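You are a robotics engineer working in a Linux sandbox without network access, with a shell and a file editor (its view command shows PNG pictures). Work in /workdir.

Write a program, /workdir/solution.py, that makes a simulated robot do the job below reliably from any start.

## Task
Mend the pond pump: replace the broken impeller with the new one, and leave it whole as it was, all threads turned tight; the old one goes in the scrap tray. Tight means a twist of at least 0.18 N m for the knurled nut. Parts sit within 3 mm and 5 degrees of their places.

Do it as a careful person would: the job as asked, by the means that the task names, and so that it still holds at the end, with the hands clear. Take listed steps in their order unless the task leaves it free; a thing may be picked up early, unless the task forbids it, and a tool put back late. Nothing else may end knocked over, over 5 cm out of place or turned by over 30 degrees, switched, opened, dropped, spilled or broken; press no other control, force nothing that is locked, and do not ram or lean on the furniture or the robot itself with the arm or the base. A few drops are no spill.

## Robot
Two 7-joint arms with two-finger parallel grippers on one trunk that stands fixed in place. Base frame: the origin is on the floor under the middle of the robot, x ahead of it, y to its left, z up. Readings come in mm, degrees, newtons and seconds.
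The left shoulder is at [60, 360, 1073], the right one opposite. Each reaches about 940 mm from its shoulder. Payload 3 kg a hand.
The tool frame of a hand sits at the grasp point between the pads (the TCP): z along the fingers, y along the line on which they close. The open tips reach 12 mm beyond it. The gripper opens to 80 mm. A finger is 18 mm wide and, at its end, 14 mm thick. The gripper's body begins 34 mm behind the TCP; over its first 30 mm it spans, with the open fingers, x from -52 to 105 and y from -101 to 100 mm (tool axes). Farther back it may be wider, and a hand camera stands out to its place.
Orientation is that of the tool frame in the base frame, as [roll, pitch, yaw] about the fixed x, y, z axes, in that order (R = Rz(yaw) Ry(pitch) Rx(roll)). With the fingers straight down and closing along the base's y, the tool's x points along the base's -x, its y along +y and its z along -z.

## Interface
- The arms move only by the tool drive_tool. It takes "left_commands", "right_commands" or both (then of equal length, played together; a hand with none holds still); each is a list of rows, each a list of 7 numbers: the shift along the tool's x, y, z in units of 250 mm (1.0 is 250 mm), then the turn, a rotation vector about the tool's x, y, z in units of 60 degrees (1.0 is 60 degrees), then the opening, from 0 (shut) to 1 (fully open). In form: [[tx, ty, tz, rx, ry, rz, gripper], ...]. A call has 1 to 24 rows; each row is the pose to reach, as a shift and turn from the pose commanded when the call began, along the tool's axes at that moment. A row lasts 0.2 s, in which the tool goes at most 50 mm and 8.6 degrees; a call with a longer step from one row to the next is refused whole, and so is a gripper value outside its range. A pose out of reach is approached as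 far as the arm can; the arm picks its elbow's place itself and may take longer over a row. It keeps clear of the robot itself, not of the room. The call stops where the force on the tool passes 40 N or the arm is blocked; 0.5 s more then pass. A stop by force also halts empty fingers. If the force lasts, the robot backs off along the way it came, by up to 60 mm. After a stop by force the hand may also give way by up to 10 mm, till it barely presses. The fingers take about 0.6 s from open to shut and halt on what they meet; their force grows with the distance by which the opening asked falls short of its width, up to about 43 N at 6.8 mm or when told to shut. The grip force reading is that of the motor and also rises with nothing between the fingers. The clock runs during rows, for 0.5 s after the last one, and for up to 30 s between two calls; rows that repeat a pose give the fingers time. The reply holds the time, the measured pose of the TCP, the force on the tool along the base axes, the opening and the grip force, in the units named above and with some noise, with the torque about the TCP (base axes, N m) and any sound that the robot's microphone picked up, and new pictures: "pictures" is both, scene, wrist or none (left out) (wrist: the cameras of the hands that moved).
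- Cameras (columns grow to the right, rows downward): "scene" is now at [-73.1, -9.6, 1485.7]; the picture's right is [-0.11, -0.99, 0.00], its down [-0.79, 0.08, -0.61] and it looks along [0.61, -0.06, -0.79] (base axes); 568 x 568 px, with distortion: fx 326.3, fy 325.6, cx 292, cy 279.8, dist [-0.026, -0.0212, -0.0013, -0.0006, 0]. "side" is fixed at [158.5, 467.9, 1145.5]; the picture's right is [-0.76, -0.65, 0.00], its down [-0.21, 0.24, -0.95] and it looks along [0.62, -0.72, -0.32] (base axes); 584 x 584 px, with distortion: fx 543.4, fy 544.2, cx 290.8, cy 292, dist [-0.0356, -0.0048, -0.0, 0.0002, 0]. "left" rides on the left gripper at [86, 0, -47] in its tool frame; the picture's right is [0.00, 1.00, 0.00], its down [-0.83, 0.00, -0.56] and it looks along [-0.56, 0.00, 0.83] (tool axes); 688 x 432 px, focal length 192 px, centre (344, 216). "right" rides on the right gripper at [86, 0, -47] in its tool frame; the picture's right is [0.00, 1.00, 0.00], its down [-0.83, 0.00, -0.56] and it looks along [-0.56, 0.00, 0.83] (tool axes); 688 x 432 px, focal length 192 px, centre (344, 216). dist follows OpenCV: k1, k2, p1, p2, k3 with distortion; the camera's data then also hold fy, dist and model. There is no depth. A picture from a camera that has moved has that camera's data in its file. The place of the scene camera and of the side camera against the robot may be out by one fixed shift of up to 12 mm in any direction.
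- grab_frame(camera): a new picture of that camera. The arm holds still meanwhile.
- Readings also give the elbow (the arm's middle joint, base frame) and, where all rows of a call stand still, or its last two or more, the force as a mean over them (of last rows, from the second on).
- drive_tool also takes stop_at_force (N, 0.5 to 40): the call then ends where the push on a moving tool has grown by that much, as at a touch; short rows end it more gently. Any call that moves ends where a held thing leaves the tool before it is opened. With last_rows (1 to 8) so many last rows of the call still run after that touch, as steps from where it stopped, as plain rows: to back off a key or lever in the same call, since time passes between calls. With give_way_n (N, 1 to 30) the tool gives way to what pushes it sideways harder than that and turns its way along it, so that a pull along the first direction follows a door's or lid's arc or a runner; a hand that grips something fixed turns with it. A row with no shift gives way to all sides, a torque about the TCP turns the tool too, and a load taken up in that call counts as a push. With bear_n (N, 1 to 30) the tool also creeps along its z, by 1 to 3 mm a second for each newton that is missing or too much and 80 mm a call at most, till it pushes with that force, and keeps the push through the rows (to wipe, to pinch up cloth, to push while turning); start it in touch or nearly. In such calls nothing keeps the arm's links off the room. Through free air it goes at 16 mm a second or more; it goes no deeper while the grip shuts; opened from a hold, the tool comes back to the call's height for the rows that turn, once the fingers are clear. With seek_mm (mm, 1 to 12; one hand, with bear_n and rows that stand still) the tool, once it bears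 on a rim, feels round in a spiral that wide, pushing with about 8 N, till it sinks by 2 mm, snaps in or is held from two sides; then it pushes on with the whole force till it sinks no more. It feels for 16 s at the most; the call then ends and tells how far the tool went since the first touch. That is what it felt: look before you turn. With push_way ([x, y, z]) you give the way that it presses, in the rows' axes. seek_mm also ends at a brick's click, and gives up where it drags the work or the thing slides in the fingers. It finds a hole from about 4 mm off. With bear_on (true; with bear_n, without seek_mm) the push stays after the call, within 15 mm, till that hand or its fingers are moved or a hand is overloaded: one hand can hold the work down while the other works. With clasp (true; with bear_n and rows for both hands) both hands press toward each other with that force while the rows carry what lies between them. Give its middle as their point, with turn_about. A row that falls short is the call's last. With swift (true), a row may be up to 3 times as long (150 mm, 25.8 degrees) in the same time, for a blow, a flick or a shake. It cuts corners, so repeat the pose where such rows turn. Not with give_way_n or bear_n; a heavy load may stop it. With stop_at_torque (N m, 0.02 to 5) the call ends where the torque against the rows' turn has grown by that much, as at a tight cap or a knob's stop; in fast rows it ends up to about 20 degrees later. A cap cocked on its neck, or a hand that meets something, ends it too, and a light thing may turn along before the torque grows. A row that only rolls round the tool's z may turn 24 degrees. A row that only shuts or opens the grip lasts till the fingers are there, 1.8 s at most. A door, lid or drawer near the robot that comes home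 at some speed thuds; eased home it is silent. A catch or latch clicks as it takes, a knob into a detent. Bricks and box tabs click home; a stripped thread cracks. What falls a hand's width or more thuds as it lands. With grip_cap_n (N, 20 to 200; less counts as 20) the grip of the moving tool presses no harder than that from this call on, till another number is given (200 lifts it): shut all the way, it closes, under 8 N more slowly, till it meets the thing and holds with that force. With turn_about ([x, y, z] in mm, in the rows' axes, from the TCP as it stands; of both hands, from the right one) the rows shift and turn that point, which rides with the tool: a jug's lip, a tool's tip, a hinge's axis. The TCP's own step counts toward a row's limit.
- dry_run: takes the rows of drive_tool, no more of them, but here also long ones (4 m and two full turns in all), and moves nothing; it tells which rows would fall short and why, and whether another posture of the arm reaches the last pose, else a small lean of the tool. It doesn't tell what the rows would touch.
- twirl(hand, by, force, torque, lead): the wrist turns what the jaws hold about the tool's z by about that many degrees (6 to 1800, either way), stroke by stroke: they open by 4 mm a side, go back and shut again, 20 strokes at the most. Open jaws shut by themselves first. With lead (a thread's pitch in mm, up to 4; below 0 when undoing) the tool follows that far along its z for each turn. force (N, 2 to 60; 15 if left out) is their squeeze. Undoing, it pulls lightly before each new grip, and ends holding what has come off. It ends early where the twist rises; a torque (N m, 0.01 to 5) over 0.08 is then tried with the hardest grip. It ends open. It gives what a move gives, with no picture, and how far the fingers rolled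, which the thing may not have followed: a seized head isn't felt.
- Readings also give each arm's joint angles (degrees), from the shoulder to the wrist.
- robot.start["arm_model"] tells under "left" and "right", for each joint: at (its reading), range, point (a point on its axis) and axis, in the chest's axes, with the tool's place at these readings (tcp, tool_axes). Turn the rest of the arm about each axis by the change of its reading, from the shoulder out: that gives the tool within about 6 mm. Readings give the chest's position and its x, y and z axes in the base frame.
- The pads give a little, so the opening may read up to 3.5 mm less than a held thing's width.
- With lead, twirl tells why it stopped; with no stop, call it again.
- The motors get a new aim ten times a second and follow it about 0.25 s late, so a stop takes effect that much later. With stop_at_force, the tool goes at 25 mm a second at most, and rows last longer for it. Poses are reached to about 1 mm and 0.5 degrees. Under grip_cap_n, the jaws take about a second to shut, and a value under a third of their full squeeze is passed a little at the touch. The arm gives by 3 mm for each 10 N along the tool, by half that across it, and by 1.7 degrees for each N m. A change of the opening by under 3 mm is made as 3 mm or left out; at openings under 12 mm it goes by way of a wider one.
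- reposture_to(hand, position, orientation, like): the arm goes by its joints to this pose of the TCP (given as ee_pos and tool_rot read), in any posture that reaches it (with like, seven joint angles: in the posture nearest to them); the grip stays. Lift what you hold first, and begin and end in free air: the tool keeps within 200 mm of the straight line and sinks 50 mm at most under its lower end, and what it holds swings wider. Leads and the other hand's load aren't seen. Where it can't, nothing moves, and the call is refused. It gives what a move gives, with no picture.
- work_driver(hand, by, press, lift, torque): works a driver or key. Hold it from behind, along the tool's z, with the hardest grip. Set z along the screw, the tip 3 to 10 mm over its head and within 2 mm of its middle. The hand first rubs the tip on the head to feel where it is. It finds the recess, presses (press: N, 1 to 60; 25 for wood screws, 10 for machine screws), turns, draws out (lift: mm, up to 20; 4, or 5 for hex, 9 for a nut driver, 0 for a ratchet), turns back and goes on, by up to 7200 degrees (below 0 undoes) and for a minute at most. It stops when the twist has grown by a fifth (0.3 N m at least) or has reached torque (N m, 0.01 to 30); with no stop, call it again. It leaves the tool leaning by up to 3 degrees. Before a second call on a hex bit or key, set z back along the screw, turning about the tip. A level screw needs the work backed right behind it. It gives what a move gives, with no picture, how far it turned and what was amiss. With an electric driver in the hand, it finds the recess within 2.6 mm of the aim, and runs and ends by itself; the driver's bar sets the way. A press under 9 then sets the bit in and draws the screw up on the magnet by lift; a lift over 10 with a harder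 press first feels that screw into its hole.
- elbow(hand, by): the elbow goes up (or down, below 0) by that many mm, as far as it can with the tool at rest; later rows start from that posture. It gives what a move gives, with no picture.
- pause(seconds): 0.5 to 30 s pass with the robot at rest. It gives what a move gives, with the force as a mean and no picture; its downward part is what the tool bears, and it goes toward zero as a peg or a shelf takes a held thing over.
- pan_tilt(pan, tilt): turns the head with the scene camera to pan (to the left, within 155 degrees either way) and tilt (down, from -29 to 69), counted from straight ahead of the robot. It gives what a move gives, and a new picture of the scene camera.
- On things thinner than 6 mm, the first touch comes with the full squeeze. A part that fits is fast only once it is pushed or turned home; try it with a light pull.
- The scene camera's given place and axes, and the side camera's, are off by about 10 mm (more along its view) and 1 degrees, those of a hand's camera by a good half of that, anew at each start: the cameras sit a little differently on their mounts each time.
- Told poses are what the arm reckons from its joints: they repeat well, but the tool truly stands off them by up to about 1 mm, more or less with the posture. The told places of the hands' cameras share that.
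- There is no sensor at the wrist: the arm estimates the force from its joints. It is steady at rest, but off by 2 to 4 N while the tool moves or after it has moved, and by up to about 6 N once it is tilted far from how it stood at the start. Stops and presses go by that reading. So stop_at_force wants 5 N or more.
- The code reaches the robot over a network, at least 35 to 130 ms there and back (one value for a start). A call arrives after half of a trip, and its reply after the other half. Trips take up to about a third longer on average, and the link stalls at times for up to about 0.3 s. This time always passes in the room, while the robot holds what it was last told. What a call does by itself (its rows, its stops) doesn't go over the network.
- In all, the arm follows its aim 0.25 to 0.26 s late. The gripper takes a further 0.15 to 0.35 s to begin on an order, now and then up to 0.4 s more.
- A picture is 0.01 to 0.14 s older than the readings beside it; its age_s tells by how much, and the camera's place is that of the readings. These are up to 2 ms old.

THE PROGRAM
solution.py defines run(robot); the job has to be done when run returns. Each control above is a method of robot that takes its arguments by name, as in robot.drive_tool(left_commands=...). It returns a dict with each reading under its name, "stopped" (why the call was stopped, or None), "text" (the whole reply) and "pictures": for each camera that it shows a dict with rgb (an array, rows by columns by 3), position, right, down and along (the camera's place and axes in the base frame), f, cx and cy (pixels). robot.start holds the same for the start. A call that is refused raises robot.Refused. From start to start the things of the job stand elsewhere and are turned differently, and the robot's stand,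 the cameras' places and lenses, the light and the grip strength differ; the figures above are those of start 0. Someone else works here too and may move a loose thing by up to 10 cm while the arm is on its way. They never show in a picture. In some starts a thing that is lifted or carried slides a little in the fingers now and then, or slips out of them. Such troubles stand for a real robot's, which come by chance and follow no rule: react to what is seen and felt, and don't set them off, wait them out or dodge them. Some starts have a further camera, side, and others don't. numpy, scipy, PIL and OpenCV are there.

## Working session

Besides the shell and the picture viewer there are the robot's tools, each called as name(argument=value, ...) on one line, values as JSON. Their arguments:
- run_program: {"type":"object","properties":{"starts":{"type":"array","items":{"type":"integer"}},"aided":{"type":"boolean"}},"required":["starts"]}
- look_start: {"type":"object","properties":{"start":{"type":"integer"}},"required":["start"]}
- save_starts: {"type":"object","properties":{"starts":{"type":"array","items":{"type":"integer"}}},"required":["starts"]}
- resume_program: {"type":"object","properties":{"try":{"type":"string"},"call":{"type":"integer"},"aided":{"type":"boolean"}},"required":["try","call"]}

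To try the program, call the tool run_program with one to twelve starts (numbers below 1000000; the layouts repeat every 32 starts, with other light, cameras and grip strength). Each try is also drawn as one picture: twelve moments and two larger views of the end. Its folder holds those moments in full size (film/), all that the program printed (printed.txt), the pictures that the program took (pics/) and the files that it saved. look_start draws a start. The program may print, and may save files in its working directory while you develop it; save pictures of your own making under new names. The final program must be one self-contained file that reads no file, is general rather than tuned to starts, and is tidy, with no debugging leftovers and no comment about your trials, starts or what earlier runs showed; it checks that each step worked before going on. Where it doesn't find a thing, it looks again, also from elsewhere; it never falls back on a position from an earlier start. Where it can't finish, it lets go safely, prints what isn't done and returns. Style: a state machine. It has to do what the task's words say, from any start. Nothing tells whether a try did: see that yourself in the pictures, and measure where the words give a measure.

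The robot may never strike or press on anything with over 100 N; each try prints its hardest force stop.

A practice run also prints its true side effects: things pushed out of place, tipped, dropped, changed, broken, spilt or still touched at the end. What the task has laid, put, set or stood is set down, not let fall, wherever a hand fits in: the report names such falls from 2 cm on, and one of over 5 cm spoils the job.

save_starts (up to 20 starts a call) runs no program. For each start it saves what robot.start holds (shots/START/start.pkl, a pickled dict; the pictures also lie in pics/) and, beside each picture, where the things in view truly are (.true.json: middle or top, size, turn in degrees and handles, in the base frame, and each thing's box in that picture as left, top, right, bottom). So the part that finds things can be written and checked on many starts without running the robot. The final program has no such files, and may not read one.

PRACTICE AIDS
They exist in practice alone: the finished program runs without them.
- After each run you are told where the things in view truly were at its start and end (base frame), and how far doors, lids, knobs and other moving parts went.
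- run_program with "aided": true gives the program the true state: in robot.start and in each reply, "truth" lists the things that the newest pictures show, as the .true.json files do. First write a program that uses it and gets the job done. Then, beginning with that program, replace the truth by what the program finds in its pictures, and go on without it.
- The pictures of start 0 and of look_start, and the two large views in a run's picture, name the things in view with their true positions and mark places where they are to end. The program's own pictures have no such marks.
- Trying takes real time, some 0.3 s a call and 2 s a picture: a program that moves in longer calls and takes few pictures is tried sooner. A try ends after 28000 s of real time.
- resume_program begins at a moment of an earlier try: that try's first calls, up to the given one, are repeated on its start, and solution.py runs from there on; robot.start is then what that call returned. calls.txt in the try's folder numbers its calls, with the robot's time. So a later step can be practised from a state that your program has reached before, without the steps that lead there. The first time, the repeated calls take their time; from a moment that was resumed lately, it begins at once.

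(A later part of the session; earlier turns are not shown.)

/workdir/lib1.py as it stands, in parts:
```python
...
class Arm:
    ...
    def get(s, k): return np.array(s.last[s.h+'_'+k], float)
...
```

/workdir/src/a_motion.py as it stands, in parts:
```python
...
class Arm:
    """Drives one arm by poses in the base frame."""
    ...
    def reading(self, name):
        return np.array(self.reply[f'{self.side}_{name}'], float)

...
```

```bash
cd /workdir && sed -n 431,860p src/c_job.py
```

```text
            if norm(arm.pose - grip) > 3:
                part.bad_grips.append(grip)
                raise Setback(f'the hand met something beside the {part.name}')

    def shut_on(self, part, grip):
        self.arm.jaws(0.0, grip)
        if abs(self.arm.gap - part.shape.width) > 3:
            part.bad_grips.append(self.arm.aim)
            raise Setback(f'the fingers missed the {part.name}')

    def plan_move(self, part, goal, may_lean=True):
        move = self.plan(self.arm, part, goal, may_lean)
        if move.cost == np.inf:
            raise Setback(f'the {part.name} is out of reach')
        return move

    def lift(self, part):
        """Take up the gripped part, making sure that the pump does not come along."""
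        arm = self.arm
        foot = arm.axes.inv().apply(part.stance[:3] - arm.pose[:3]) * (1, 0, 1)
        seated, stance = part.where == 'pump', part.stance
        self.held, self.held_foot, part.where, part.bad_grips = part, foot, 'hand', []
        if seated:
            first = min(part.shape.lead_in, 20)
            arm.rise(first, step=8, wait=1)
            self.check_hold()
            if arm.push < -12:
                arm.rise(-first, step=4)
                self.let_go('pump', stance)
                raise Setback(f'the {part.name} sticks')
            arm.rise(part.shape.lead_in - first, step=14)

    def pick(self, part, goal, may_lean=True):
        """Take a part in a grip that suits its goal. Returns the move."""
        self.reach_round(part, lambda: self.plan_move(part, goal, may_lean).grip)
        move = self.plan_move(part, goal, may_lean)
        self.shut_on(part, SOFT_GRIP if part.shape is NUT and not part.stance[4] else HARD_GRIP)
        self.lift(part)
        return move

    def bring_over(self, move, height):
        """Carry the held part to over its goal. Returns the TCP's height for leaving it there."""
        place = move.stance[:3] - tool_axes(move.leave).apply(self.held_foot)
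        self.travel(raised(joined(place, *move.leave[3:]), height))
        return place[2]

    def let_go(self, where, stance):
        arm, part = self.arm, self.held
        self.held, part.where, part.stance, part.spot = None, where, stance, None
        arm.jaws(part.shape.opening)
        arm.go(drawn_back(arm.aim, 32), step=12)

    def put(self, move):
        """Set the held part down on the table or in the tray."""
        over = self.arm.feel_down(self.bring_over(move, 12), 3)
        self.check_hold()
        if not -5 < over < 11:
            self.bumps.append((*move.stance[:2], 15, TABLE + 30))
            raise Setback(f'the place for the {self.held.name} is not level')
        self.let_go('lost' if move.stance[4] else 'table', move.stance)

    def set_aside(self, part, toward=None):
        """Bring a part to a free place in the fitter's reach, as upright as one move can make it."""
        here = joined(part.xy, part.floor, 0, 0)
        self.use(min(self.arms, key=lambda arm: self.plan(arm, part, here).cost + 20 * (arm is not self.fitter)))
        self.put(self.pick(part, self.free_spot(part, self.arm, toward)))
        if part.where == 'lost':
            self.locate(part)

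    def install(self, part):
        """Bring a part from the table into its seat, feeling for the seat if it catches."""
        for _ in range(6):
            if not part.stance[4] and self.plan(self.fitter, part, self.seat_of(part), False).cost < 100:
                break
            self.set_aside(part)
        self.measure_pump()
        arm, rest = self.arm, THREAD if part.shape is NUT else 0
        move = self.pick(part, raised(self.seat_of(part), rest), may_lean=part is self.cage)
        z = self.bring_over(move, part.shape.lead_in - rest + 12)
        error = (arm.pose - arm.aim) * (1, 1, 0, 0, 0)
        arm.go(raised(arm.aim - 0.4 * error, -8), step=4)
        caught = min((part.shape.lead_in - rest) / 2, 10)
        if arm.feel_down(z, caught) > caught:
            self.check_hold()
            arm.play([arm.aim] * 3, bear_n=6, seek_mm=4)
            arm.take_stock()
            if arm.feel_down(z, caught) > caught and not arm.rise(12, step=4, stop_at_force=10):
                raise Setback(f'the {part.name} does not go into its seat')
        self.check_hold()
        if arm.pose[2] < z - 4:
            raise Setback(f'the {part.name} missed its seat')
        self.let_go('pump', move.stance)

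    def feel_top(self, part):
        """Feel with shut fingers how far a fitted part stands proud of its seat."""
        arm = self.arm
        if norm(arm.aim[:2] - part.xy) > 30 or arm.aim[2] > part.stance[2] + part.shape.grip + 40:
            self.travel(drawn_back(self.plan_move(part, part.stance).grip, 32))
        z = part.shape.seat + part.shape.height + tip_depth(arm.aim[4])
        arm.jaws(0.0)
        arm.go(joined(part.xy, z + 12, *arm.aim[3:]))
        return arm.feel_down(z, 1.5)

    def check_seat(self, part):
        proud = self.feel_top(part)
        self.arm.rise(15)
        if abs(proud) > 2.5:
            part.where, part.stance = 'table', raised(self.seat_of(part), proud)
            raise Setback(f'the {part.name} is not down in its seat')
        part.stance = self.seat_of(part)

    def drag_pump(self, xy, turn):
        """Slide the closed pump by the cover's tube, taking part of its weight."""
        arm, cover = self.arm, self.cover
        self.reach_round(cover, lambda: self.plan_move(cover, joined(xy, DECK, 0, 0)).grip)
        self.shut_on(cover, HARD_GRIP)
        arm.rise(7, step=4)
        arm.go(arm.aim + joined(xy - self.pump, 0, np.clip(turn - self.stud_turn, -15, 15), 0), step=6, wait=2)
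        arm.rise(-7, step=3, wait=1)
        arm.jaws(COVER.opening)
        arm.go(drawn_back(arm.aim, 40), step=12)
        self.move_pump(xy)
        self.look_at_pump()
        if norm(self.pump - xy) > 12:
            raise Setback('the pump did not follow the hand')

    def stroke(self, nut, start, end, grip):
        """Take a new grip on a nut at one yaw, and turn it to another along its thread."""
        arm = self.arm
        if arm.opening == 0:
            arm.jaws(NUT.opening)
        arm.go(joined(arm.aim[:3], start, 0))
        self.shut_on(nut, grip)
        rise = max((end - start) / 360, NUT.seat - nut.stance[2])
        stopped = arm.go(arm.aim + (0, 0, rise, end - start, 0))
        if stopped:
            raise Setback('the fingers lost their hold on a nut')
        nut.stance[2] += rise

    def reach_round_nut(self, nut, yaw):
        self.reach_round(nut, lambda: joined(nut.xy, nut.stance[2] + NUT.grip, yaw, 0))

    def unscrew(self, nut, last_yaw):
        """Turn a nut off its thread, and end holding it at the given yaw."""
        arm = self.arm
        low, high = arm.yaw_range(nut.xy)
        self.reach_round_nut(nut, low)
        for _ in range(20):
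            if nut.stance[2] + (last_yaw - low) / 360 < NUT.seat + THREAD + 0.2:
                self.stroke(nut, low, high, HARD_GRIP)
                continue
            self.stroke(nut, low, last_yaw, SOFT_GRIP)
            z = arm.pose[2]
            arm.rise(3.5, wait=1)
            if arm.pose[2] > z + 2:
                nut.stance[2] += arm.pose[2] - z
                return
            arm.rise(-4.5)
            nut.stance[2] -= 1
        raise Setback('a nut does not come off')

    def final_twist(self, nut, yaw):
        """Turn a nut on in small steps with the hardest grip. Returns the twist that it stood, in N m."""
        def twist_after_step():
            arm.go(arm.aim - (0, 0, 0, 5, 0))
            return arm.twist

        arm = self.arm
        arm.jaws(NUT.opening)
        arm.go(joined(arm.aim[:3], yaw, 0))
        idle = np.mean([twist_after_step() for _ in range(6)])
        self.shut_on(nut, HARD_GRIP)
        twists = []
        while len(twists) < 14 and (len(twists) < 3 or min(twists[-3:]) < 0.3):
            twists.append(twist_after_step() - idle)
        return np.mean(sorted(twists)[-3:])

    def screw_down(self, nut):
        arm = self.arm
        low, high = arm.yaw_range(nut.xy)
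        self.reach_round_nut(nut, high)
        while nut.stance[2] > NUT.seat + 0.05:
            self.stroke(nut, high, max(low, high - 360 * (nut.stance[2] - NUT.seat)), SOFT_GRIP)
        for _ in range(4):
            tight = self.final_twist(nut, low + 200) > 0.23
            if tight:
                break
            self.stroke(nut, high, low, SOFT_GRIP)
        arm.jaws(NUT.opening)
        arm.rise(24, step=12)
        proud = self.feel_top(nut)
        arm.rise(15)
        if not tight or abs(proud) > 1.7:
            nut.stance[2] = NUT.seat + max(proud, 0)
            nut.where = 'table' if proud > THREAD - 1.5 else 'pump'
            raise Setback('a nut is not tight yet')

    def free_hand(self):
        """Set down what is held, open the fingers and draw them back."""
        arm, part = self.arm, self.held
        if part:
            grip = raised(arm.aim, 0)
            part.moved_to(joined(grip[:3] + tool_axes(grip).apply(self.held_foot), 0, 0))
            spot = self.free_spot(part, arm)
            leaves = self.grips(part, spot, [round(grip[4]) if abs(grip[4]) > 2 else 0])
            effort = self.effort(arm, part, leaves, self.things()) + 0.1 * abs(leaves[:, 3] - grip[3])
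            self.put(Move(0, arm, grip, leaves[effort.argmin()], spot))
        elif arm and arm.aim[2] < TABLE + 170:
            arm.jaws(max(arm.opening, min(arm.gap + 8, 80.0)))
            arm.go(drawn_back(arm.aim, 35), step=15)


# ---------------------------------------------------------------- the job

class State(Enum):
    SURVEY = 'find the pump, the new impeller and the tray'
    CAGE_OFF = 'take the cage off'
    PUMP_NEAR = 'draw the pump within reach'
    NUTS_OFF = 'undo the nuts'
    COVER_OFF = 'take the cover off'
    OLD_OUT = 'put the broken impeller in the tray'
    NEW_IN = 'seat the new impeller'
    COVER_ON = 'seat the cover'
    NUTS_ON = 'turn the nuts tight'
    PUMP_BACK = 'slide the pump back to its place'
    CAGE_ON = 'press the cage on'
    DONE = 'nothing'


class Job(Worker):
    """The state machine. Each state has the method of its name, which returns the next state."""

    TRIES = 8

    def __init__(self, robot):
        super().__init__(robot)
        self.tight = []

    def run(self):
        state, setbacks = State.SURVEY, 0
        while state is not State.DONE and setbacks < self.TRIES:
            try:
                if setbacks:
                    self.free_hand()
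                if state is not State.SURVEY:
                    self.tidy_up()
                state, setbacks = getattr(self, state.name.lower())(), 0
            except (Setback, self.robot.Refused) as setback:
                setbacks += 1
                print(f'Trying to {state.value}: {setback}.')
        self.withdraw()
        undone = list(State)[list(State).index(state):-1]
        print('Not done: ' + '; '.join(s.value for s in undone) if undone else 'The pump is mended.')

    def tidy_up(self):
        """Find what has gone astray, and clear away what lies against the pump or in its path."""
        for part in self.parts:
            if part.where == 'lost':
                self.locate(part)
            if part.where == 'table' and self.in_the_way(part):
                self.set_aside(part)

    def withdraw(self):
        try:
            if self.held:
                self.arm.feel_down(TABLE + self.held.shape.grip, 3)
                self.let_go('lost', self.held.stance)
            elif self.arm and self.arm.opening == 0 and self.arm.gap > 5:
                self.free_hand()
            self.rest()
        except (Setback, self.robot.Refused) as setback:
            print(f'Withdrawing: {setback}.')

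    def survey(self):
        self.rest()
        views = {}
        for arm in sorted(self.arms, key=lambda arm: -arm.sign * arm.aim[1]):
            arm.unwind(np.array([410, 260 * arm.sign, TABLE + 320, 0, -24]))
            arm.play([arm.aim] * 2, picture=True)
            views[arm] = View(arm.reply['pictures'][arm.side], arm.mount)
        self.find_pump(views)
        self.calibrate(doubt=20)
        self.home = self.bench = self.pump
        view = views[self.fitter]
        view.remount(self.fitter.mount)
        self.table = TableMap(view, self.pump)
        views = [view, *views.values(), *self.look_round(self.pump, TABLE + 300)]
        self.tray = next((xy for xy in map(self.table.find_tray, views) if xy is not None), None)
        if self.tray is None:
            raise Setback('the tray is not to be seen')
        found = [entry for view in views[1:] for entry in NEW_LOOK.find(
            view, self.pump, 600, [TABLE], NEW_LOOK.rests, lambda xy: self.table.at(self.table.inland, xy) > 0)]
        self.new.moved_to(max(found, key=lambda entry: entry[0])[1] if found else self.cage.stance)
        self.new.where = 'lost'
        self.locate(self.new)
        self.plan_places(self.arms)
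        return State.CAGE_OFF

    def find_pump(self, views):
        """Look more closely at what seemed to be the cage from afar, till it is found."""
        levels, leeway = CAGE.seat + np.array([-12, 0, 12]), (5, 5, 5, 0, 0)
        found = [entry for view in views.values()
                 for entry in CAGE_LOOK.find(view, np.zeros(2), 1050, levels, leeway=leeway)]
        for _, stance in sorted(found, key=lambda entry: -entry[0]):
            self.rest()
            self.move_pump(stance[:2])
            self.fitter = max(self.arms, key=lambda arm: arm.slack(stance))
            for arm in self.arms:
                if arm is not self.fitter:
                    arm.unwind(self.rest_pose(arm))
            self.use(self.fitter)
            closer = CAGE_LOOK.find(self.look_round(self.pump, TABLE + 270)[0], self.pump, 200, levels, leeway=leeway)
            if closer and closer[0][0] > 0.6:
                self.move_pump(closer[0][1][:2])
                return
        raise Setback('the pump is not to be seen')

    def cage_off(self):
        if self.cage.where == 'pump':
            self.use(self.fitter)
            self.put(self.pick(self.cage, self.free_spot(self.cage)))
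        return State.PUMP_NEAR

    def pump_near(self):
        self.look_at_pump()
        if self.home_turn is None:
            self.home_turn = self.stud_turn
        if min(self.fitter.slack(raised(nut.stance, NUT.grip)) for nut in self.nuts) < 10:
            self.drag_pump(self.bench, self.stud_turn)
        return State.NUTS_OFF

    def nuts_off(self):
        for nut in self.nuts:
            if nut.where == 'pump':
                self.look_at_pump()
                move = self.plan_move(nut, self.free_spot(nut), may_lean=False)
                self.unscrew(nut, move.grip[3])
                self.lift(nut)
                self.put(move)
                return State.NUTS_OFF
        return State.COVER_OFF

    def cover_off(self):
        if self.cover.where == 'pump':
            self.use(self.fitter)
            self.put(self.pick(self.cover, self.free_spot(self.cover), may_lean=False))
        return State.OLD_OUT

    def old_out(self):
        def in_tray():
            return joined(self.tray, TABLE + 4, 0, 0)

        old, seated = self.old, self.old.where == 'pump'
        if old.where == 'tray':
            return State.NEW_IN
        move = min((self.plan(arm, old, in_tray(), not seated) for arm in ([self.fitter] if seated else self.arms)),
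                   key=lambda move: move.cost)
        if move.arm:
            self.use(move.arm)
            self.look_at_tray()
            self.put(self.pick(old, in_tray(), not seated))
            self.look_at_tray()
            if norm(old.xy - self.tray) < 35:
                old.where = 'tray'
        elif seated or self.plan(self.fitter, old, joined(old.xy, old.floor, 0, 0)).arm:
            self.use(self.fitter)
            carrier = max(self.arms, key=lambda arm: arm.slack(in_tray()))
            self.put(self.pick(old, self.free_spot(old, carrier, self.tray), not seated))
            if not any(self.plan(arm, old, in_tray()).arm for arm in self.arms):
                raise Setback('the tray is out of reach')
        else:
            self.set_aside(old)
        return State.OLD_OUT

    def new_in(self):
        if self.new.where != 'pump':
            self.install(self.new)
        self.check_seat(self.new)
        return State.COVER_ON

    def cover_on(self):
        if self.cover.where != 'pump':
            self.install(self.cover)
        self.check_seat(self.cover)
        return State.NUTS_ON

    def nuts_on(self):
        for nut in self.nuts:
            if nut not in self.tight:
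                if nut.where != 'pump':
                    self.install(nut)
                self.screw_down(nut)
                self.tight.append(nut)
                return State.NUTS_ON
        return State.PUMP_BACK

    def pump_back(self):
        self.look_at_pump()
        for _ in range(4):
            if norm(self.pump - self.home) > 12 or abs(self.stud_turn - self.home_turn) > 14:
                self.drag_pump(self.home, self.home_turn)
        return State.CAGE_ON

    def cage_on(self):
        if self.cage.where != 'pump':
            self.install(self.cage)
        arm, snapped = self.arm, False
        proud = self.feel_top(self.cage)
        touch = arm.aim
        for depth in (8, 3, 3, 3, 3) if 0 < proud < 8 else ():
            arm.rise(-depth, step=2, wait=2)
            snapped = arm.heard('snap')
            if snapped or arm.push > 31:
                break
        arm.go(raised(touch, 12), step=8)
        proud = self.feel_top(self.cage)
        arm.rise(15)
        if abs(proud) > (3 if snapped else 1.2):
            self.cage.where = 'table'
            raise Setback('the cage did not snap on')
        return State.DONE


def run(robot):
    Job(robot).run()
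```

```bash
cd /workdir && cat src/d_dev.py; cat plantest.py; cat keep.sh lg.sh ed.py summ.py; ls runs data | head -100; ls shots | head -50; ls shots/0 shots/0/pics; cat shots/0/pics/*scene.true.json
```

```text
# ================= development harness
import pickle, sys, traceback, time
np.set_printoptions(precision=1, suppress=True, linewidth=220)
LOG = open('log.txt', 'w')
def log(*a): print(*a, file=LOG, flush=True)
_print = print
def print(*a, **k):
    _print(*a, **k)
    if 'file' not in k: _print('!!', *a, file=LOG, flush=True)
class D: n = 0; seen = {}; truth = []; known = {}; calls = 0; job = None
def _stack():
    names = []; f = sys._getframe(2)
    while f and f.f_code.co_name != 'run':
        if f.f_code.co_name not in ('play', 'go', 'call', '_call', 'wrapper'): names.append(f.f_code.co_name)
        f = f.f_back
    return names[::-1]
_call0 = Arm.call
def _call(s, control, **k):
    D.calls += 1
    out = _call0(s, control, **k); r = s.reply; st = _stack()
    ex = [x[:130] for x in r['text'].split('\n') if not x.startswith(('left_', 'right_', 'time_s', 'chest', 'head pan', 'pictures')) and 'joints allow' not in x]
    log(D.calls, f"{r['time_s']:.0f}s", s.side[0], '.'.join(st), s.aim[:5], 'e', s.pose - s.aim, 'F', s.reading('contact_force'), 'T', s.reading('wrist_torque')[2], 'g', s.gap, *ex)
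    if s.side in (r.get('pictures') or {}):
        p = dict(r['pictures'][s.side]); p['png'] = cv2.imencode('.png', np.asarray(p.pop('rgb'))[..., ::-1])[1].tobytes()
        j = D.job
        p.update(cam=s.side, tag='.'.join(st), truth=r.get('truth'), mount=s.mount, call=D.calls, read={k: v for k, v in r.items() if k not in ('pictures', 'truth', 'arm_model')},
                 held=j.held.name if j.held else None, parts=[{k: v for k, v in vars(q).items() if k != 'shape'} for q in j.parts], pump=j.pump, stud_turn=j.stud_turn, target=getattr(D, 'target', None))
        D.n += 1; pickle.dump(p, open(f'v{D.n:03d}_{st[0]}.pkl', 'wb'))
        D.truth = t = r.get('truth') or []
        new = [f"{x['name']} {[int(v) for v in x['centre']]} y{x['yaw']:.0f} t{x.get('tilt')}" for x in t if 'centre' in x and D.seen.get(str(x['centre']) + x['name']) != (x['yaw'], x.get('tilt'))]
        log('     pic', D.n, '; '.join(new))
        for x in t:
            if 'centre' in x: D.seen[str(x['centre']) + x['name']] = (x['yaw'], x.get('tilt'))
            D.known[x['name']] = x
    return out
Arm.call = _call
def _trace(cls, name):
    f = getattr(cls, name)
    def wrapper(s, *a, **k):
        if a and isinstance(a[0], Part): D.target = s.parts.index(a[0])
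        out = f(s, *a, **k); log('     =', name, getattr(a[0], 'name', '') if a else '', out if not isinstance(out, float) else round(out, 2)); return out
    setattr(cls, name, wrapper)
for _n in ('top_of', 'free_spot', 'hover'): _trace(Job, _n)
def run(robot):
    D.job = Job(robot)
    try: D.job.run()
    except Exception: print(traceback.format_exc())
import json,glob,pickle,sys
for f in ('a_motion','b_vision','c_job'): exec(open(f'src/{f}.py').read())
class D: known={}
exec(open('src/e_truth.py').read())
from dev import grid
ims=[]
for s in range(32):
    T=[t for f in glob.glob(f'shots/{s}/pics/*.true.json') for t in json.load(open(f))['things']]
    D.known={t['name']:t for t in T}
    class R: start=pickle.load(open(f'shots/{s}/start.pkl','rb'))
    j=Job(R); j.sight_table(None); j.pump=j.cage.xy; home=j.pump; j.fitter=j.arm=arm=max(j.arms,key=lambda a:a.slack(j.pump,DECK))
    im=np.full((200,480,3),40,np.uint8); px=lambda p:(int((800-p[1])/3),int((1020-p[0])/3))
    for p in j.table.clear_spots(0): cv2.circle(im,px(p),2,(110,110,110),-1)
    def draw(p,r,c): cv2.circle(im,px(p),int(r/3),c,1)
    draw(j.tray,75,(255,0,0)); draw(j.pump,69,(0,0,0)); draw(j.new.xy,23,(0,100,255)); draw(arm.shoulder,arm.reach(758,0,EASY_REACH),(255,255,0))
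    try:
        def park(p,c,also=None): p.xy=j.free_spot(p,also); p.where='table'; p.spot=None; p.foot=TABLE; draw(p.xy,p.shape.radius,c)
        j.pump_home=j.pump; j.plan_places(); j.pump=j.bench; draw(j.pump,69,(255,255,255))
        park(j.cage,(0,255,0))
        for n in j.nuts: park(n,(255,255,255))
        j.cover.turn=D.known['strainer cage']['yaw']; park(j.cover,(255,0,255))
        c,l=j.best_arm(j.tray); txt=''
        if arm.lean_for(j.tray,804): j.old.xy=j.tray; park(j.old,(200,130,0),c); c,l=j.best_arm(j.old.xy,j.tray); txt+=f' old {c.side[0]}{l}'
        j.old.where='tray'; j.old.xy=j.tray
        c,l=j.best_arm(j.new.xy)
        if c is not arm or l: park(j.new,(0,255,255),c); txt+=f' new {c.side[0]}{l}'
    except Setback as e: txt=str(e)
    cv2.putText(im,f'{s} {txt}',(3,14),0,0.45,(255,255,255),1); ims.append(im); print(s,txt,[int(norm(p.xy-j.pump)) for p in j.parts[:5] if p.xy is not None])
grid(ims,4)
#!/bin/bash
# move the newest run's pickles to data/
n=$(ls runs | tail -1 | cut -d_ -f1)
for d in runs/${n}_*; do b=$(basename $d); mkdir -p data/$b; mv $d/*.pkl data/$b/ 2>/dev/null; cp $d/log.txt data/$b/ 2>/dev/null; rm -rf $d/pics; done; echo $n; date
#!/bin/bash
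# lg.sh dir pattern before after max
grep -m${5:-1} -B${3:-5} -A${4:-2} -- "$2" data/$1/log.txt | sed 's/  */ /g; s/stops so far: [0-9]*, the hardest at [0-9]* N//; s/ in row [0-9]* ([a-z]* hand)//; s/: the force on the tool changed.*/ touch/; s/\[ /[/g; s/ \]/]/g; s/\. / /g' | cut -c1-${W:-230}
def sub(f,a,b):
    s=open(f).read(); assert s.count(a)==1,(a,s.count(a)); open(f,'w').write(s.replace(a,b))
def between(f,a,b,new):
    s=open(f).read(); assert s.count(a)==1,(a,s.count(a)); i=s.index(a); j=s.index(b,i+len(a)); open(f,'w').write(s[:i]+new+s[j:])
import json,glob,pickle
import numpy as np
def truth(s):
    th={}
    for f in glob.glob(f'shots/{s}/pics/*.true.json'):
        for t in json.load(open(f))['things']:
            th.setdefault(t['name'],{})[tuple(t.get('centre',t.get('top')))]=t
    return th
if __name__=='__main__':
  names=set()
  for s in range(32):
    d=pickle.load(open(f'shots/{s}/start.pkl','rb'))
    th=truth(s); names|=set(th)
    def g(n):
        if n not in th: return '-'
        k=list(th[n])[0]; return f"({k[0]:4.0f},{k[1]:5.0f},{k[2]:4.0f}) {th[n][k]['yaw']:5.0f}"
    print(f'{s:2d}','cage',g('strainer cage'),'| imp',g('new impeller'),'| board',g('parts board'),'| tray',g('scrap tray'))
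  print(names)
data:
006_start1
006_start2
006_start22
006_start25
006_start3
006_start6
007_start0
008_start0
009_start0
010_start0
011_start0
012_start0
013_start0
013_start2
013_start24
013_start5
014_start0
014_start1
014_start13
014_start2
014_start22
014_start24
014_start26
014_start3
014_start4
014_start5
014_start7
014_start9
015_start13
cal006.pkl
mounts.pkl
mounts2.pkl
pumpviews.pkl

runs:
003_start0
004_start0
005_start0
006_start1
006_start2
006_start22
006_start25
006_start3
006_start6
007_start0
008_start0
009_start0
010_start0
011_start0
012_start0
013_start0
013_start2
013_start24
013_start5
014_start0
014_start1
014_start13
014_start2
014_start22
014_start24
014_start26
014_start3
014_start4
014_start5
014_start7
014_start9
015_start13
0
1
10
11
12
13
14
15
16
17
18
19
2
20
21
22
23
24
25
26
27
28
29
3
30
31
4
5
6
7
8
9
shots/0:
pics
start.pkl

shots/0/pics:
000_left.json
000_left.png
000_left.true.json
000_right.json
000_right.png
000_right.true.json
000_scene.json
000_scene.png
000_scene.true.json
000_side.json
000_side.png
000_side.true.json
{"time_s": 0.0, "things": [{"name": "pump housing", "centre": [685.0, -97.0, 783.0], "size": [154.0, 169.0, 87.0], "yaw": -123.0, "tilt": 0, "foot_top_z": [740.0, 827.0], "box": [272, 218, 321, 247]}, {"name": "new impeller", "centre": [670.0, 197.0, 774.0], "size": [46.0, 46.0, 68.0], "yaw": -33.0, "tilt": 0, "foot_top_z": [740.0, 808.0], "box": [194, 223, 211, 243]}, {"name": "pump cover", "centre": [676.0, -84.0, 826.0], "size": [128.0, 128.0, 32.0], "yaw": -123.0, "tilt": 0, "foot_top_z": [810.0, 842.0], "box": [278, 220, 312, 229]}, {"name": "knurled nut", "centre": [648.0, -126.0, 824.0], "size": [26.0, 26.0, 17.0], "yaw": -123.0, "tilt": 0, "foot_top_z": [816.0, 833.0]}, {"name": "knurled nut", "centre": [653.0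, -38.0, 824.0], "size": [26.0, 26.0, 17.0], "yaw": -123.0, "tilt": 0, "foot_top_z": [816.0, 833.0]}, {"name": "strainer cage", "centre": [676.0, -83.0, 840.0], "size": [139.0, 138.0, 75.0], "yaw": -123.0, "tilt": 0, "foot_top_z": [802.0, 877.0], "box": [271, 189, 318, 233]}, {"name": "scrap tray", "top": [746.0, -339.0, 744.0], "size": [120.0, 100.0], "yaw": -97.0}, {"name": "parts board", "centre": [810.0, 187.0, 753.0], "size": [80.0, 80.0, 26.0], "yaw": -97.0, "tilt": 0, "foot_top_z": [740.0, 766.0], "box": [197, 200, 225, 219]}]}
```

```bash
cd /workdir && cat > src/d_dev.py <<'EOF'


# ================= development harness
import pickle, sys, traceback, time
np.set_printoptions(precision=1, suppress=True, linewidth=220)
LOG = open('log.txt', 'w')
def log(*a): print(*a, file=LOG, flush=True)
_print = print
def print(*a, **k):
    _print(*a, **k)
    if 'file' not in k: _print('!!', *a, file=LOG, flush=True)
class D: n = 0; seen = {}; truth = []; known = {}; calls = 0; job = None; cpu = time.process_time(); target = None
def _stack():
    names = []; f = sys._getframe(2)
    while f and f.f_code.co_name != 'run':
        if f.f_code.co_name not in ('play', 'go', 'call', '_call', 'wrapper', '<listcomp>', '<lambda>'): names.append(f.f_code.co_name)
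        f = f.f_back
    return names[::-1]
def _state(j):
    idx = lambda x, l: None if x is None else l.index(x)
    return dict(parts=[{k: v for k, v in vars(q).items() if k not in ('shape', 'figure')} for q in j.parts],
                arms=[{k: v for k, v in vars(a).items() if k not in ('robot', 'reply')} for a in j.arms],
                job={k: v for k, v in vars(j).items() if k in ('tray', 'pump', 'home', 'bench', 'stud_turn', 'home_turn', 'bumps', 'held_foot')},
                fitter=idx(j.fitter, j.arms), arm=idx(j.arm, j.arms), held=idx(j.held, j.parts), tight=[idx(n, j.parts) for n in j.tight])
_call0 = Arm.call
def _call(s, control, **k):
    D.calls += 1; cpu = time.process_time() - D.cpu
    try: out = _call0(s, control, **k)
    except Exception as e:
        log(D.calls, 'REFUSED', control, str(e)[:300], '.'.join(_stack()), k if control != 'drive_tool' else ''); raise
    r = s.reply; st = _stack()
    ex = [x[:130] for x in r['text'].split('\n') if not x.startswith(('left_', 'right_', 'time_s', 'chest', 'head pan', 'pictures')) and 'joints allow' not in x]
    if control == 'reposture_to': ex.append(f"q {s.reading('joint angles')}")
    if cpu > 2: ex.append(f'cpu {cpu:.1f}')
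    log(D.calls, f"{r['time_s']:.0f}s", s.side[0], '.'.join(st), s.pose, 'F', s.reading('contact_force'), 'T', s.reading('wrist_torque')[2], 'g', s.gap, *ex)
    if s.side in (r.get('pictures') or {}):
        p = dict(r['pictures'][s.side]); p['png'] = cv2.imencode('.png', np.asarray(p.pop('rgb'))[..., ::-1])[1].tobytes()
        p.update(cam=s.side, tag='.'.join(st), truth=r.get('truth'), mount=s.mount, call=D.calls, read={k: v for k, v in r.items() if k not in ('pictures', 'truth', 'arm_model')},
                 state=_state(D.job), target=D.target)
        D.n += 1; pickle.dump(p, open(f'v{D.n:03d}.pkl', 'wb'))
        D.truth = t = r.get('truth') or []
        new = [f"{x['name']} {[int(v) for v in x['centre']]} y{x['yaw']:.0f} t{x.get('tilt')}" for x in t if 'centre' in x and D.seen.get(str(x['centre']) + x['name']) != (x['yaw'], x.get('tilt'))]
        log('     pic', D.n, '; '.join(new))
        for x in t:
            if 'centre' in x: D.seen[str(x['centre']) + x['name']] = (x['yaw'], x.get('tilt'))
            D.known[x['name']] = x
    D.cpu = time.process_time()
    return out
Arm.call = _call
def _trace(cls, name, show=lambda s, a, out: out):
    f = getattr(cls, name)
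    def wrapper(s, *a, **k):
        if a and isinstance(a[0], Part): D.target = D.job.parts.index(a[0])
        out = f(s, *a, **k); v = show(s, a, out)
        log('     =', name, getattr(a[0], 'name', '') if a else '', v if not isinstance(v, float) else round(v, 2)); return out
    setattr(cls, name, wrapper)
for _n in ('feel_top', 'free_spot', 'final_twist'): _trace(Job, _n)
for _n in ('sight', 'locate'): _trace(Job, _n, lambda s, a, o: f'{a[0].where} {a[0].stance}')
_trace(Job, 'plan_move', lambda s, a, o: f'cost {o.cost:.0f} grip {o.grip} leave {o.leave} stance {o.stance}')
_trace(Job, 'look_at_pump', lambda s, a, o: f'{s.pump} {s.stud_turn:.1f}')
_trace(Job, 'look_at_tray', lambda s, a, o: f'{s.tray}')
_trace(Job, 'plan_places', lambda s, a, o: f'bench {s.bench} tray {s.tray}')
_trace(Job, 'calibrate', lambda s, a, o: f'{np.round(s.arm.mount, 2).tolist()} {s.pump}')
for _n in ('find', 'hunt'): _trace(Figure, _n, lambda s, a, o: s.tint + ' ' + ' '.join(f'{c:.2f}{t}' for c, t in o[:3]))
def _checkpoint(name):
    f = getattr(Job, name)
    def wrapper(s):
        log('=====', name, 'after call', D.calls)
        if s.table is not None and not hasattr(D, 'table'): D.table = 1; pickle.dump(vars(s.table), open('table.pkl', 'wb'))
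        pickle.dump(_state(s), open(f's{D.calls:04d}_{name}.pkl', 'wb'))
        return f(s)
    setattr(Job, name, wrapper)
for _s in list(State)[:-1]: _checkpoint(_s.name.lower())
def run(robot):
    D.job = Job(robot)
    try: D.job.run()
    except Exception: print(traceback.format_exc())
EOF
cat t7.py; cat vis.py; cat dev.py; cat zoom.py; python3 -c "import sys,numpy,scipy,cv2;print(sys.version,numpy.__version__,scipy.__version__,cv2.__version__)"; which pyflakes flake8 pylint
```

```text
from vev import *
ims=[]
for d,cam in M:
    if '014' not in d: continue
    P=loadall(d+'/v00[123]*.pkl'); p=[q for q in P if q['cam']==cam][0]; v=View(p,M[d,cam])
    T=sum([q['truth'] for q in P],[]); g=lambda n:np.array([t for t in T if t['name']==n and 'centre' in t][0]['centre'][:2])
    t0=time.time(); r=CAGE_LOOK.find(View(p),np.array([700.,100]),600,[802]); t1=time.time()
    tm=TableMap(v,g('strainer cage')); ty=tm.find_tray(v); t2=time.time()
    n=NEW_LOOK.find(v,g('strainer cage'),700,[TABLE],NEW_LOOK.rests,lambda xy:tm.at(tm.inland,xy)>0)
    print(d[9:],cam[0],'cage',[(round(a,2),round(norm(b[:2]-g('strainer cage')))) for a,b in r[:3]],'tray',ty is not None and ty-g('scrap tray'),'new',[(round(a,2),round(norm(b[:2]-g('new impeller'))),int(b[4])) for a,b in n[:3]],'%.1f %.1f %.1f'%(t1-t0,t2-t1,time.time()-t2))
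    im=(np.sqrt(sample(v.rgb,v.pixel(joined(tm.GRID,TABLE))).clip(0,1))*200).astype(np.uint8); im[...,1]+=((tm.room>0)*50).astype(np.uint8); im[(tm.inland>0)&(tm.inland<5)]=(255,255,0)
    ims.append(im.transpose(1,0,2)[::-1,::-1])
grid(ims,3)
from dev import *
import time,os
exec(open('src/a_motion.py').read()); exec(open('src/b_vision.py').read())
def draw(p,v,items,sc=3,half=None):
    im=cv2.resize((255*(p['rgb']/255.)**0.7).astype(np.uint8),None,fx=sc,fy=sc,interpolation=cv2.INTER_CUBIC); A=[]
    for f,s in items:
        px,n,seen=f.outline(v,s); A.append(px)
        for q in px[seen]: cv2.circle(im,tuple(np.round((q+.5)*sc-.5).astype(int).tolist()),1,(255,255,0),-1)
    if half==0: return im
    A=np.concatenate(A); c=(A.max(0)+A.min(0))/2*sc; h=int((half or np.ptp(A,axis=0).max()/2+10)*sc)
    return cv2.resize(cv2.getRectSubPix(im,(2*h,2*h),tuple(c.tolist())),(300,300),interpolation=cv2.INTER_AREA)
import pickle,glob,cv2,numpy as np
from scipy.spatial.transform import Rotation as Rot
np.set_printoptions(precision=2, suppress=True, linewidth=200)
def load(f):
    p=pickle.load(open(f,'rb')); p['rgb']=cv2.imdecode(np.frombuffer(p.pop('png'),np.uint8),1)[...,::-1].copy(); p['file']=f
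    return p
def loadall(pat): return [load(f) for f in sorted(glob.glob(pat))]
def tool(p):
    r=p['read'];h=p['cam']
    return np.array(r[h+'_ee_pos']),Rot.from_euler('xyz',r[h+'_tool_rot'],degrees=True).as_matrix()
def grid(ims,cols,out='pics/m.png',sc=1,labels=None):
    ims=[np.dstack([i]*3) if i.ndim==2 else i for i in ims]
    ims=[cv2.resize(np.ascontiguousarray(i),None,fx=sc,fy=sc,interpolation=cv2.INTER_CUBIC if sc>1 else cv2.INTER_AREA) for i in ims]
    if labels:
        for i,l in zip(ims,labels): cv2.putText(i,str(l),(3,14),0,0.45,(255,255,0),1)
    H=max(i.shape[0] for i in ims);W=max(i.shape[1] for i in ims);rows=(len(ims)+cols-1)//cols
    g=np.zeros((rows*H,cols*W,3),np.uint8)
    for k,i in enumerate(ims): g[k//cols*H:k//cols*H+i.shape[0],k%cols*W:k%cols*W+i.shape[1]]=i
    cv2.imwrite(out,g[...,::-1])
def tr(p,name): return [t for t in p['truth'] if t['name']==name]
from dev import *
import cal1
def crop(p,c,half,mount=None,size=300):
    v=cal1.View(p,mount); c=np.array(c,float); d=c-v.pos; d/=np.linalg.norm(d)
    r=np.cross(d,[0,0,1.]); r/=np.linalg.norm(r); u=np.cross(d,r)
    g=np.linspace(-half,half,size); X=c+g[None,:,None]*r+g[:,None,None]*u
    uv=v.proj(X).astype(np.float32); im=cv2.remap(p['rgb'],uv[...,0],uv[...,1],cv2.INTER_CUBIC)
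    return (255*(im/255.)**0.7).astype(np.uint8)
3.13.15 (main, Aug  5 2026, 12:25:43) [GCC 15.3.0] 2.3.5 1.16.1 4.12.0which: no pyflakes in (/usr/local/sbin:/usr/local/bin:/usr/sbin:/usr/bin:/sbin:/bin)
which: no flake8 in (/usr/local/sbin:/usr/local/bin:/usr/sbin:/usr/bin:/sbin:/bin)
which: no pylint in (/usr/local/sbin:/usr/local/bin:/usr/sbin:/usr/bin:/sbin:/bin)
```

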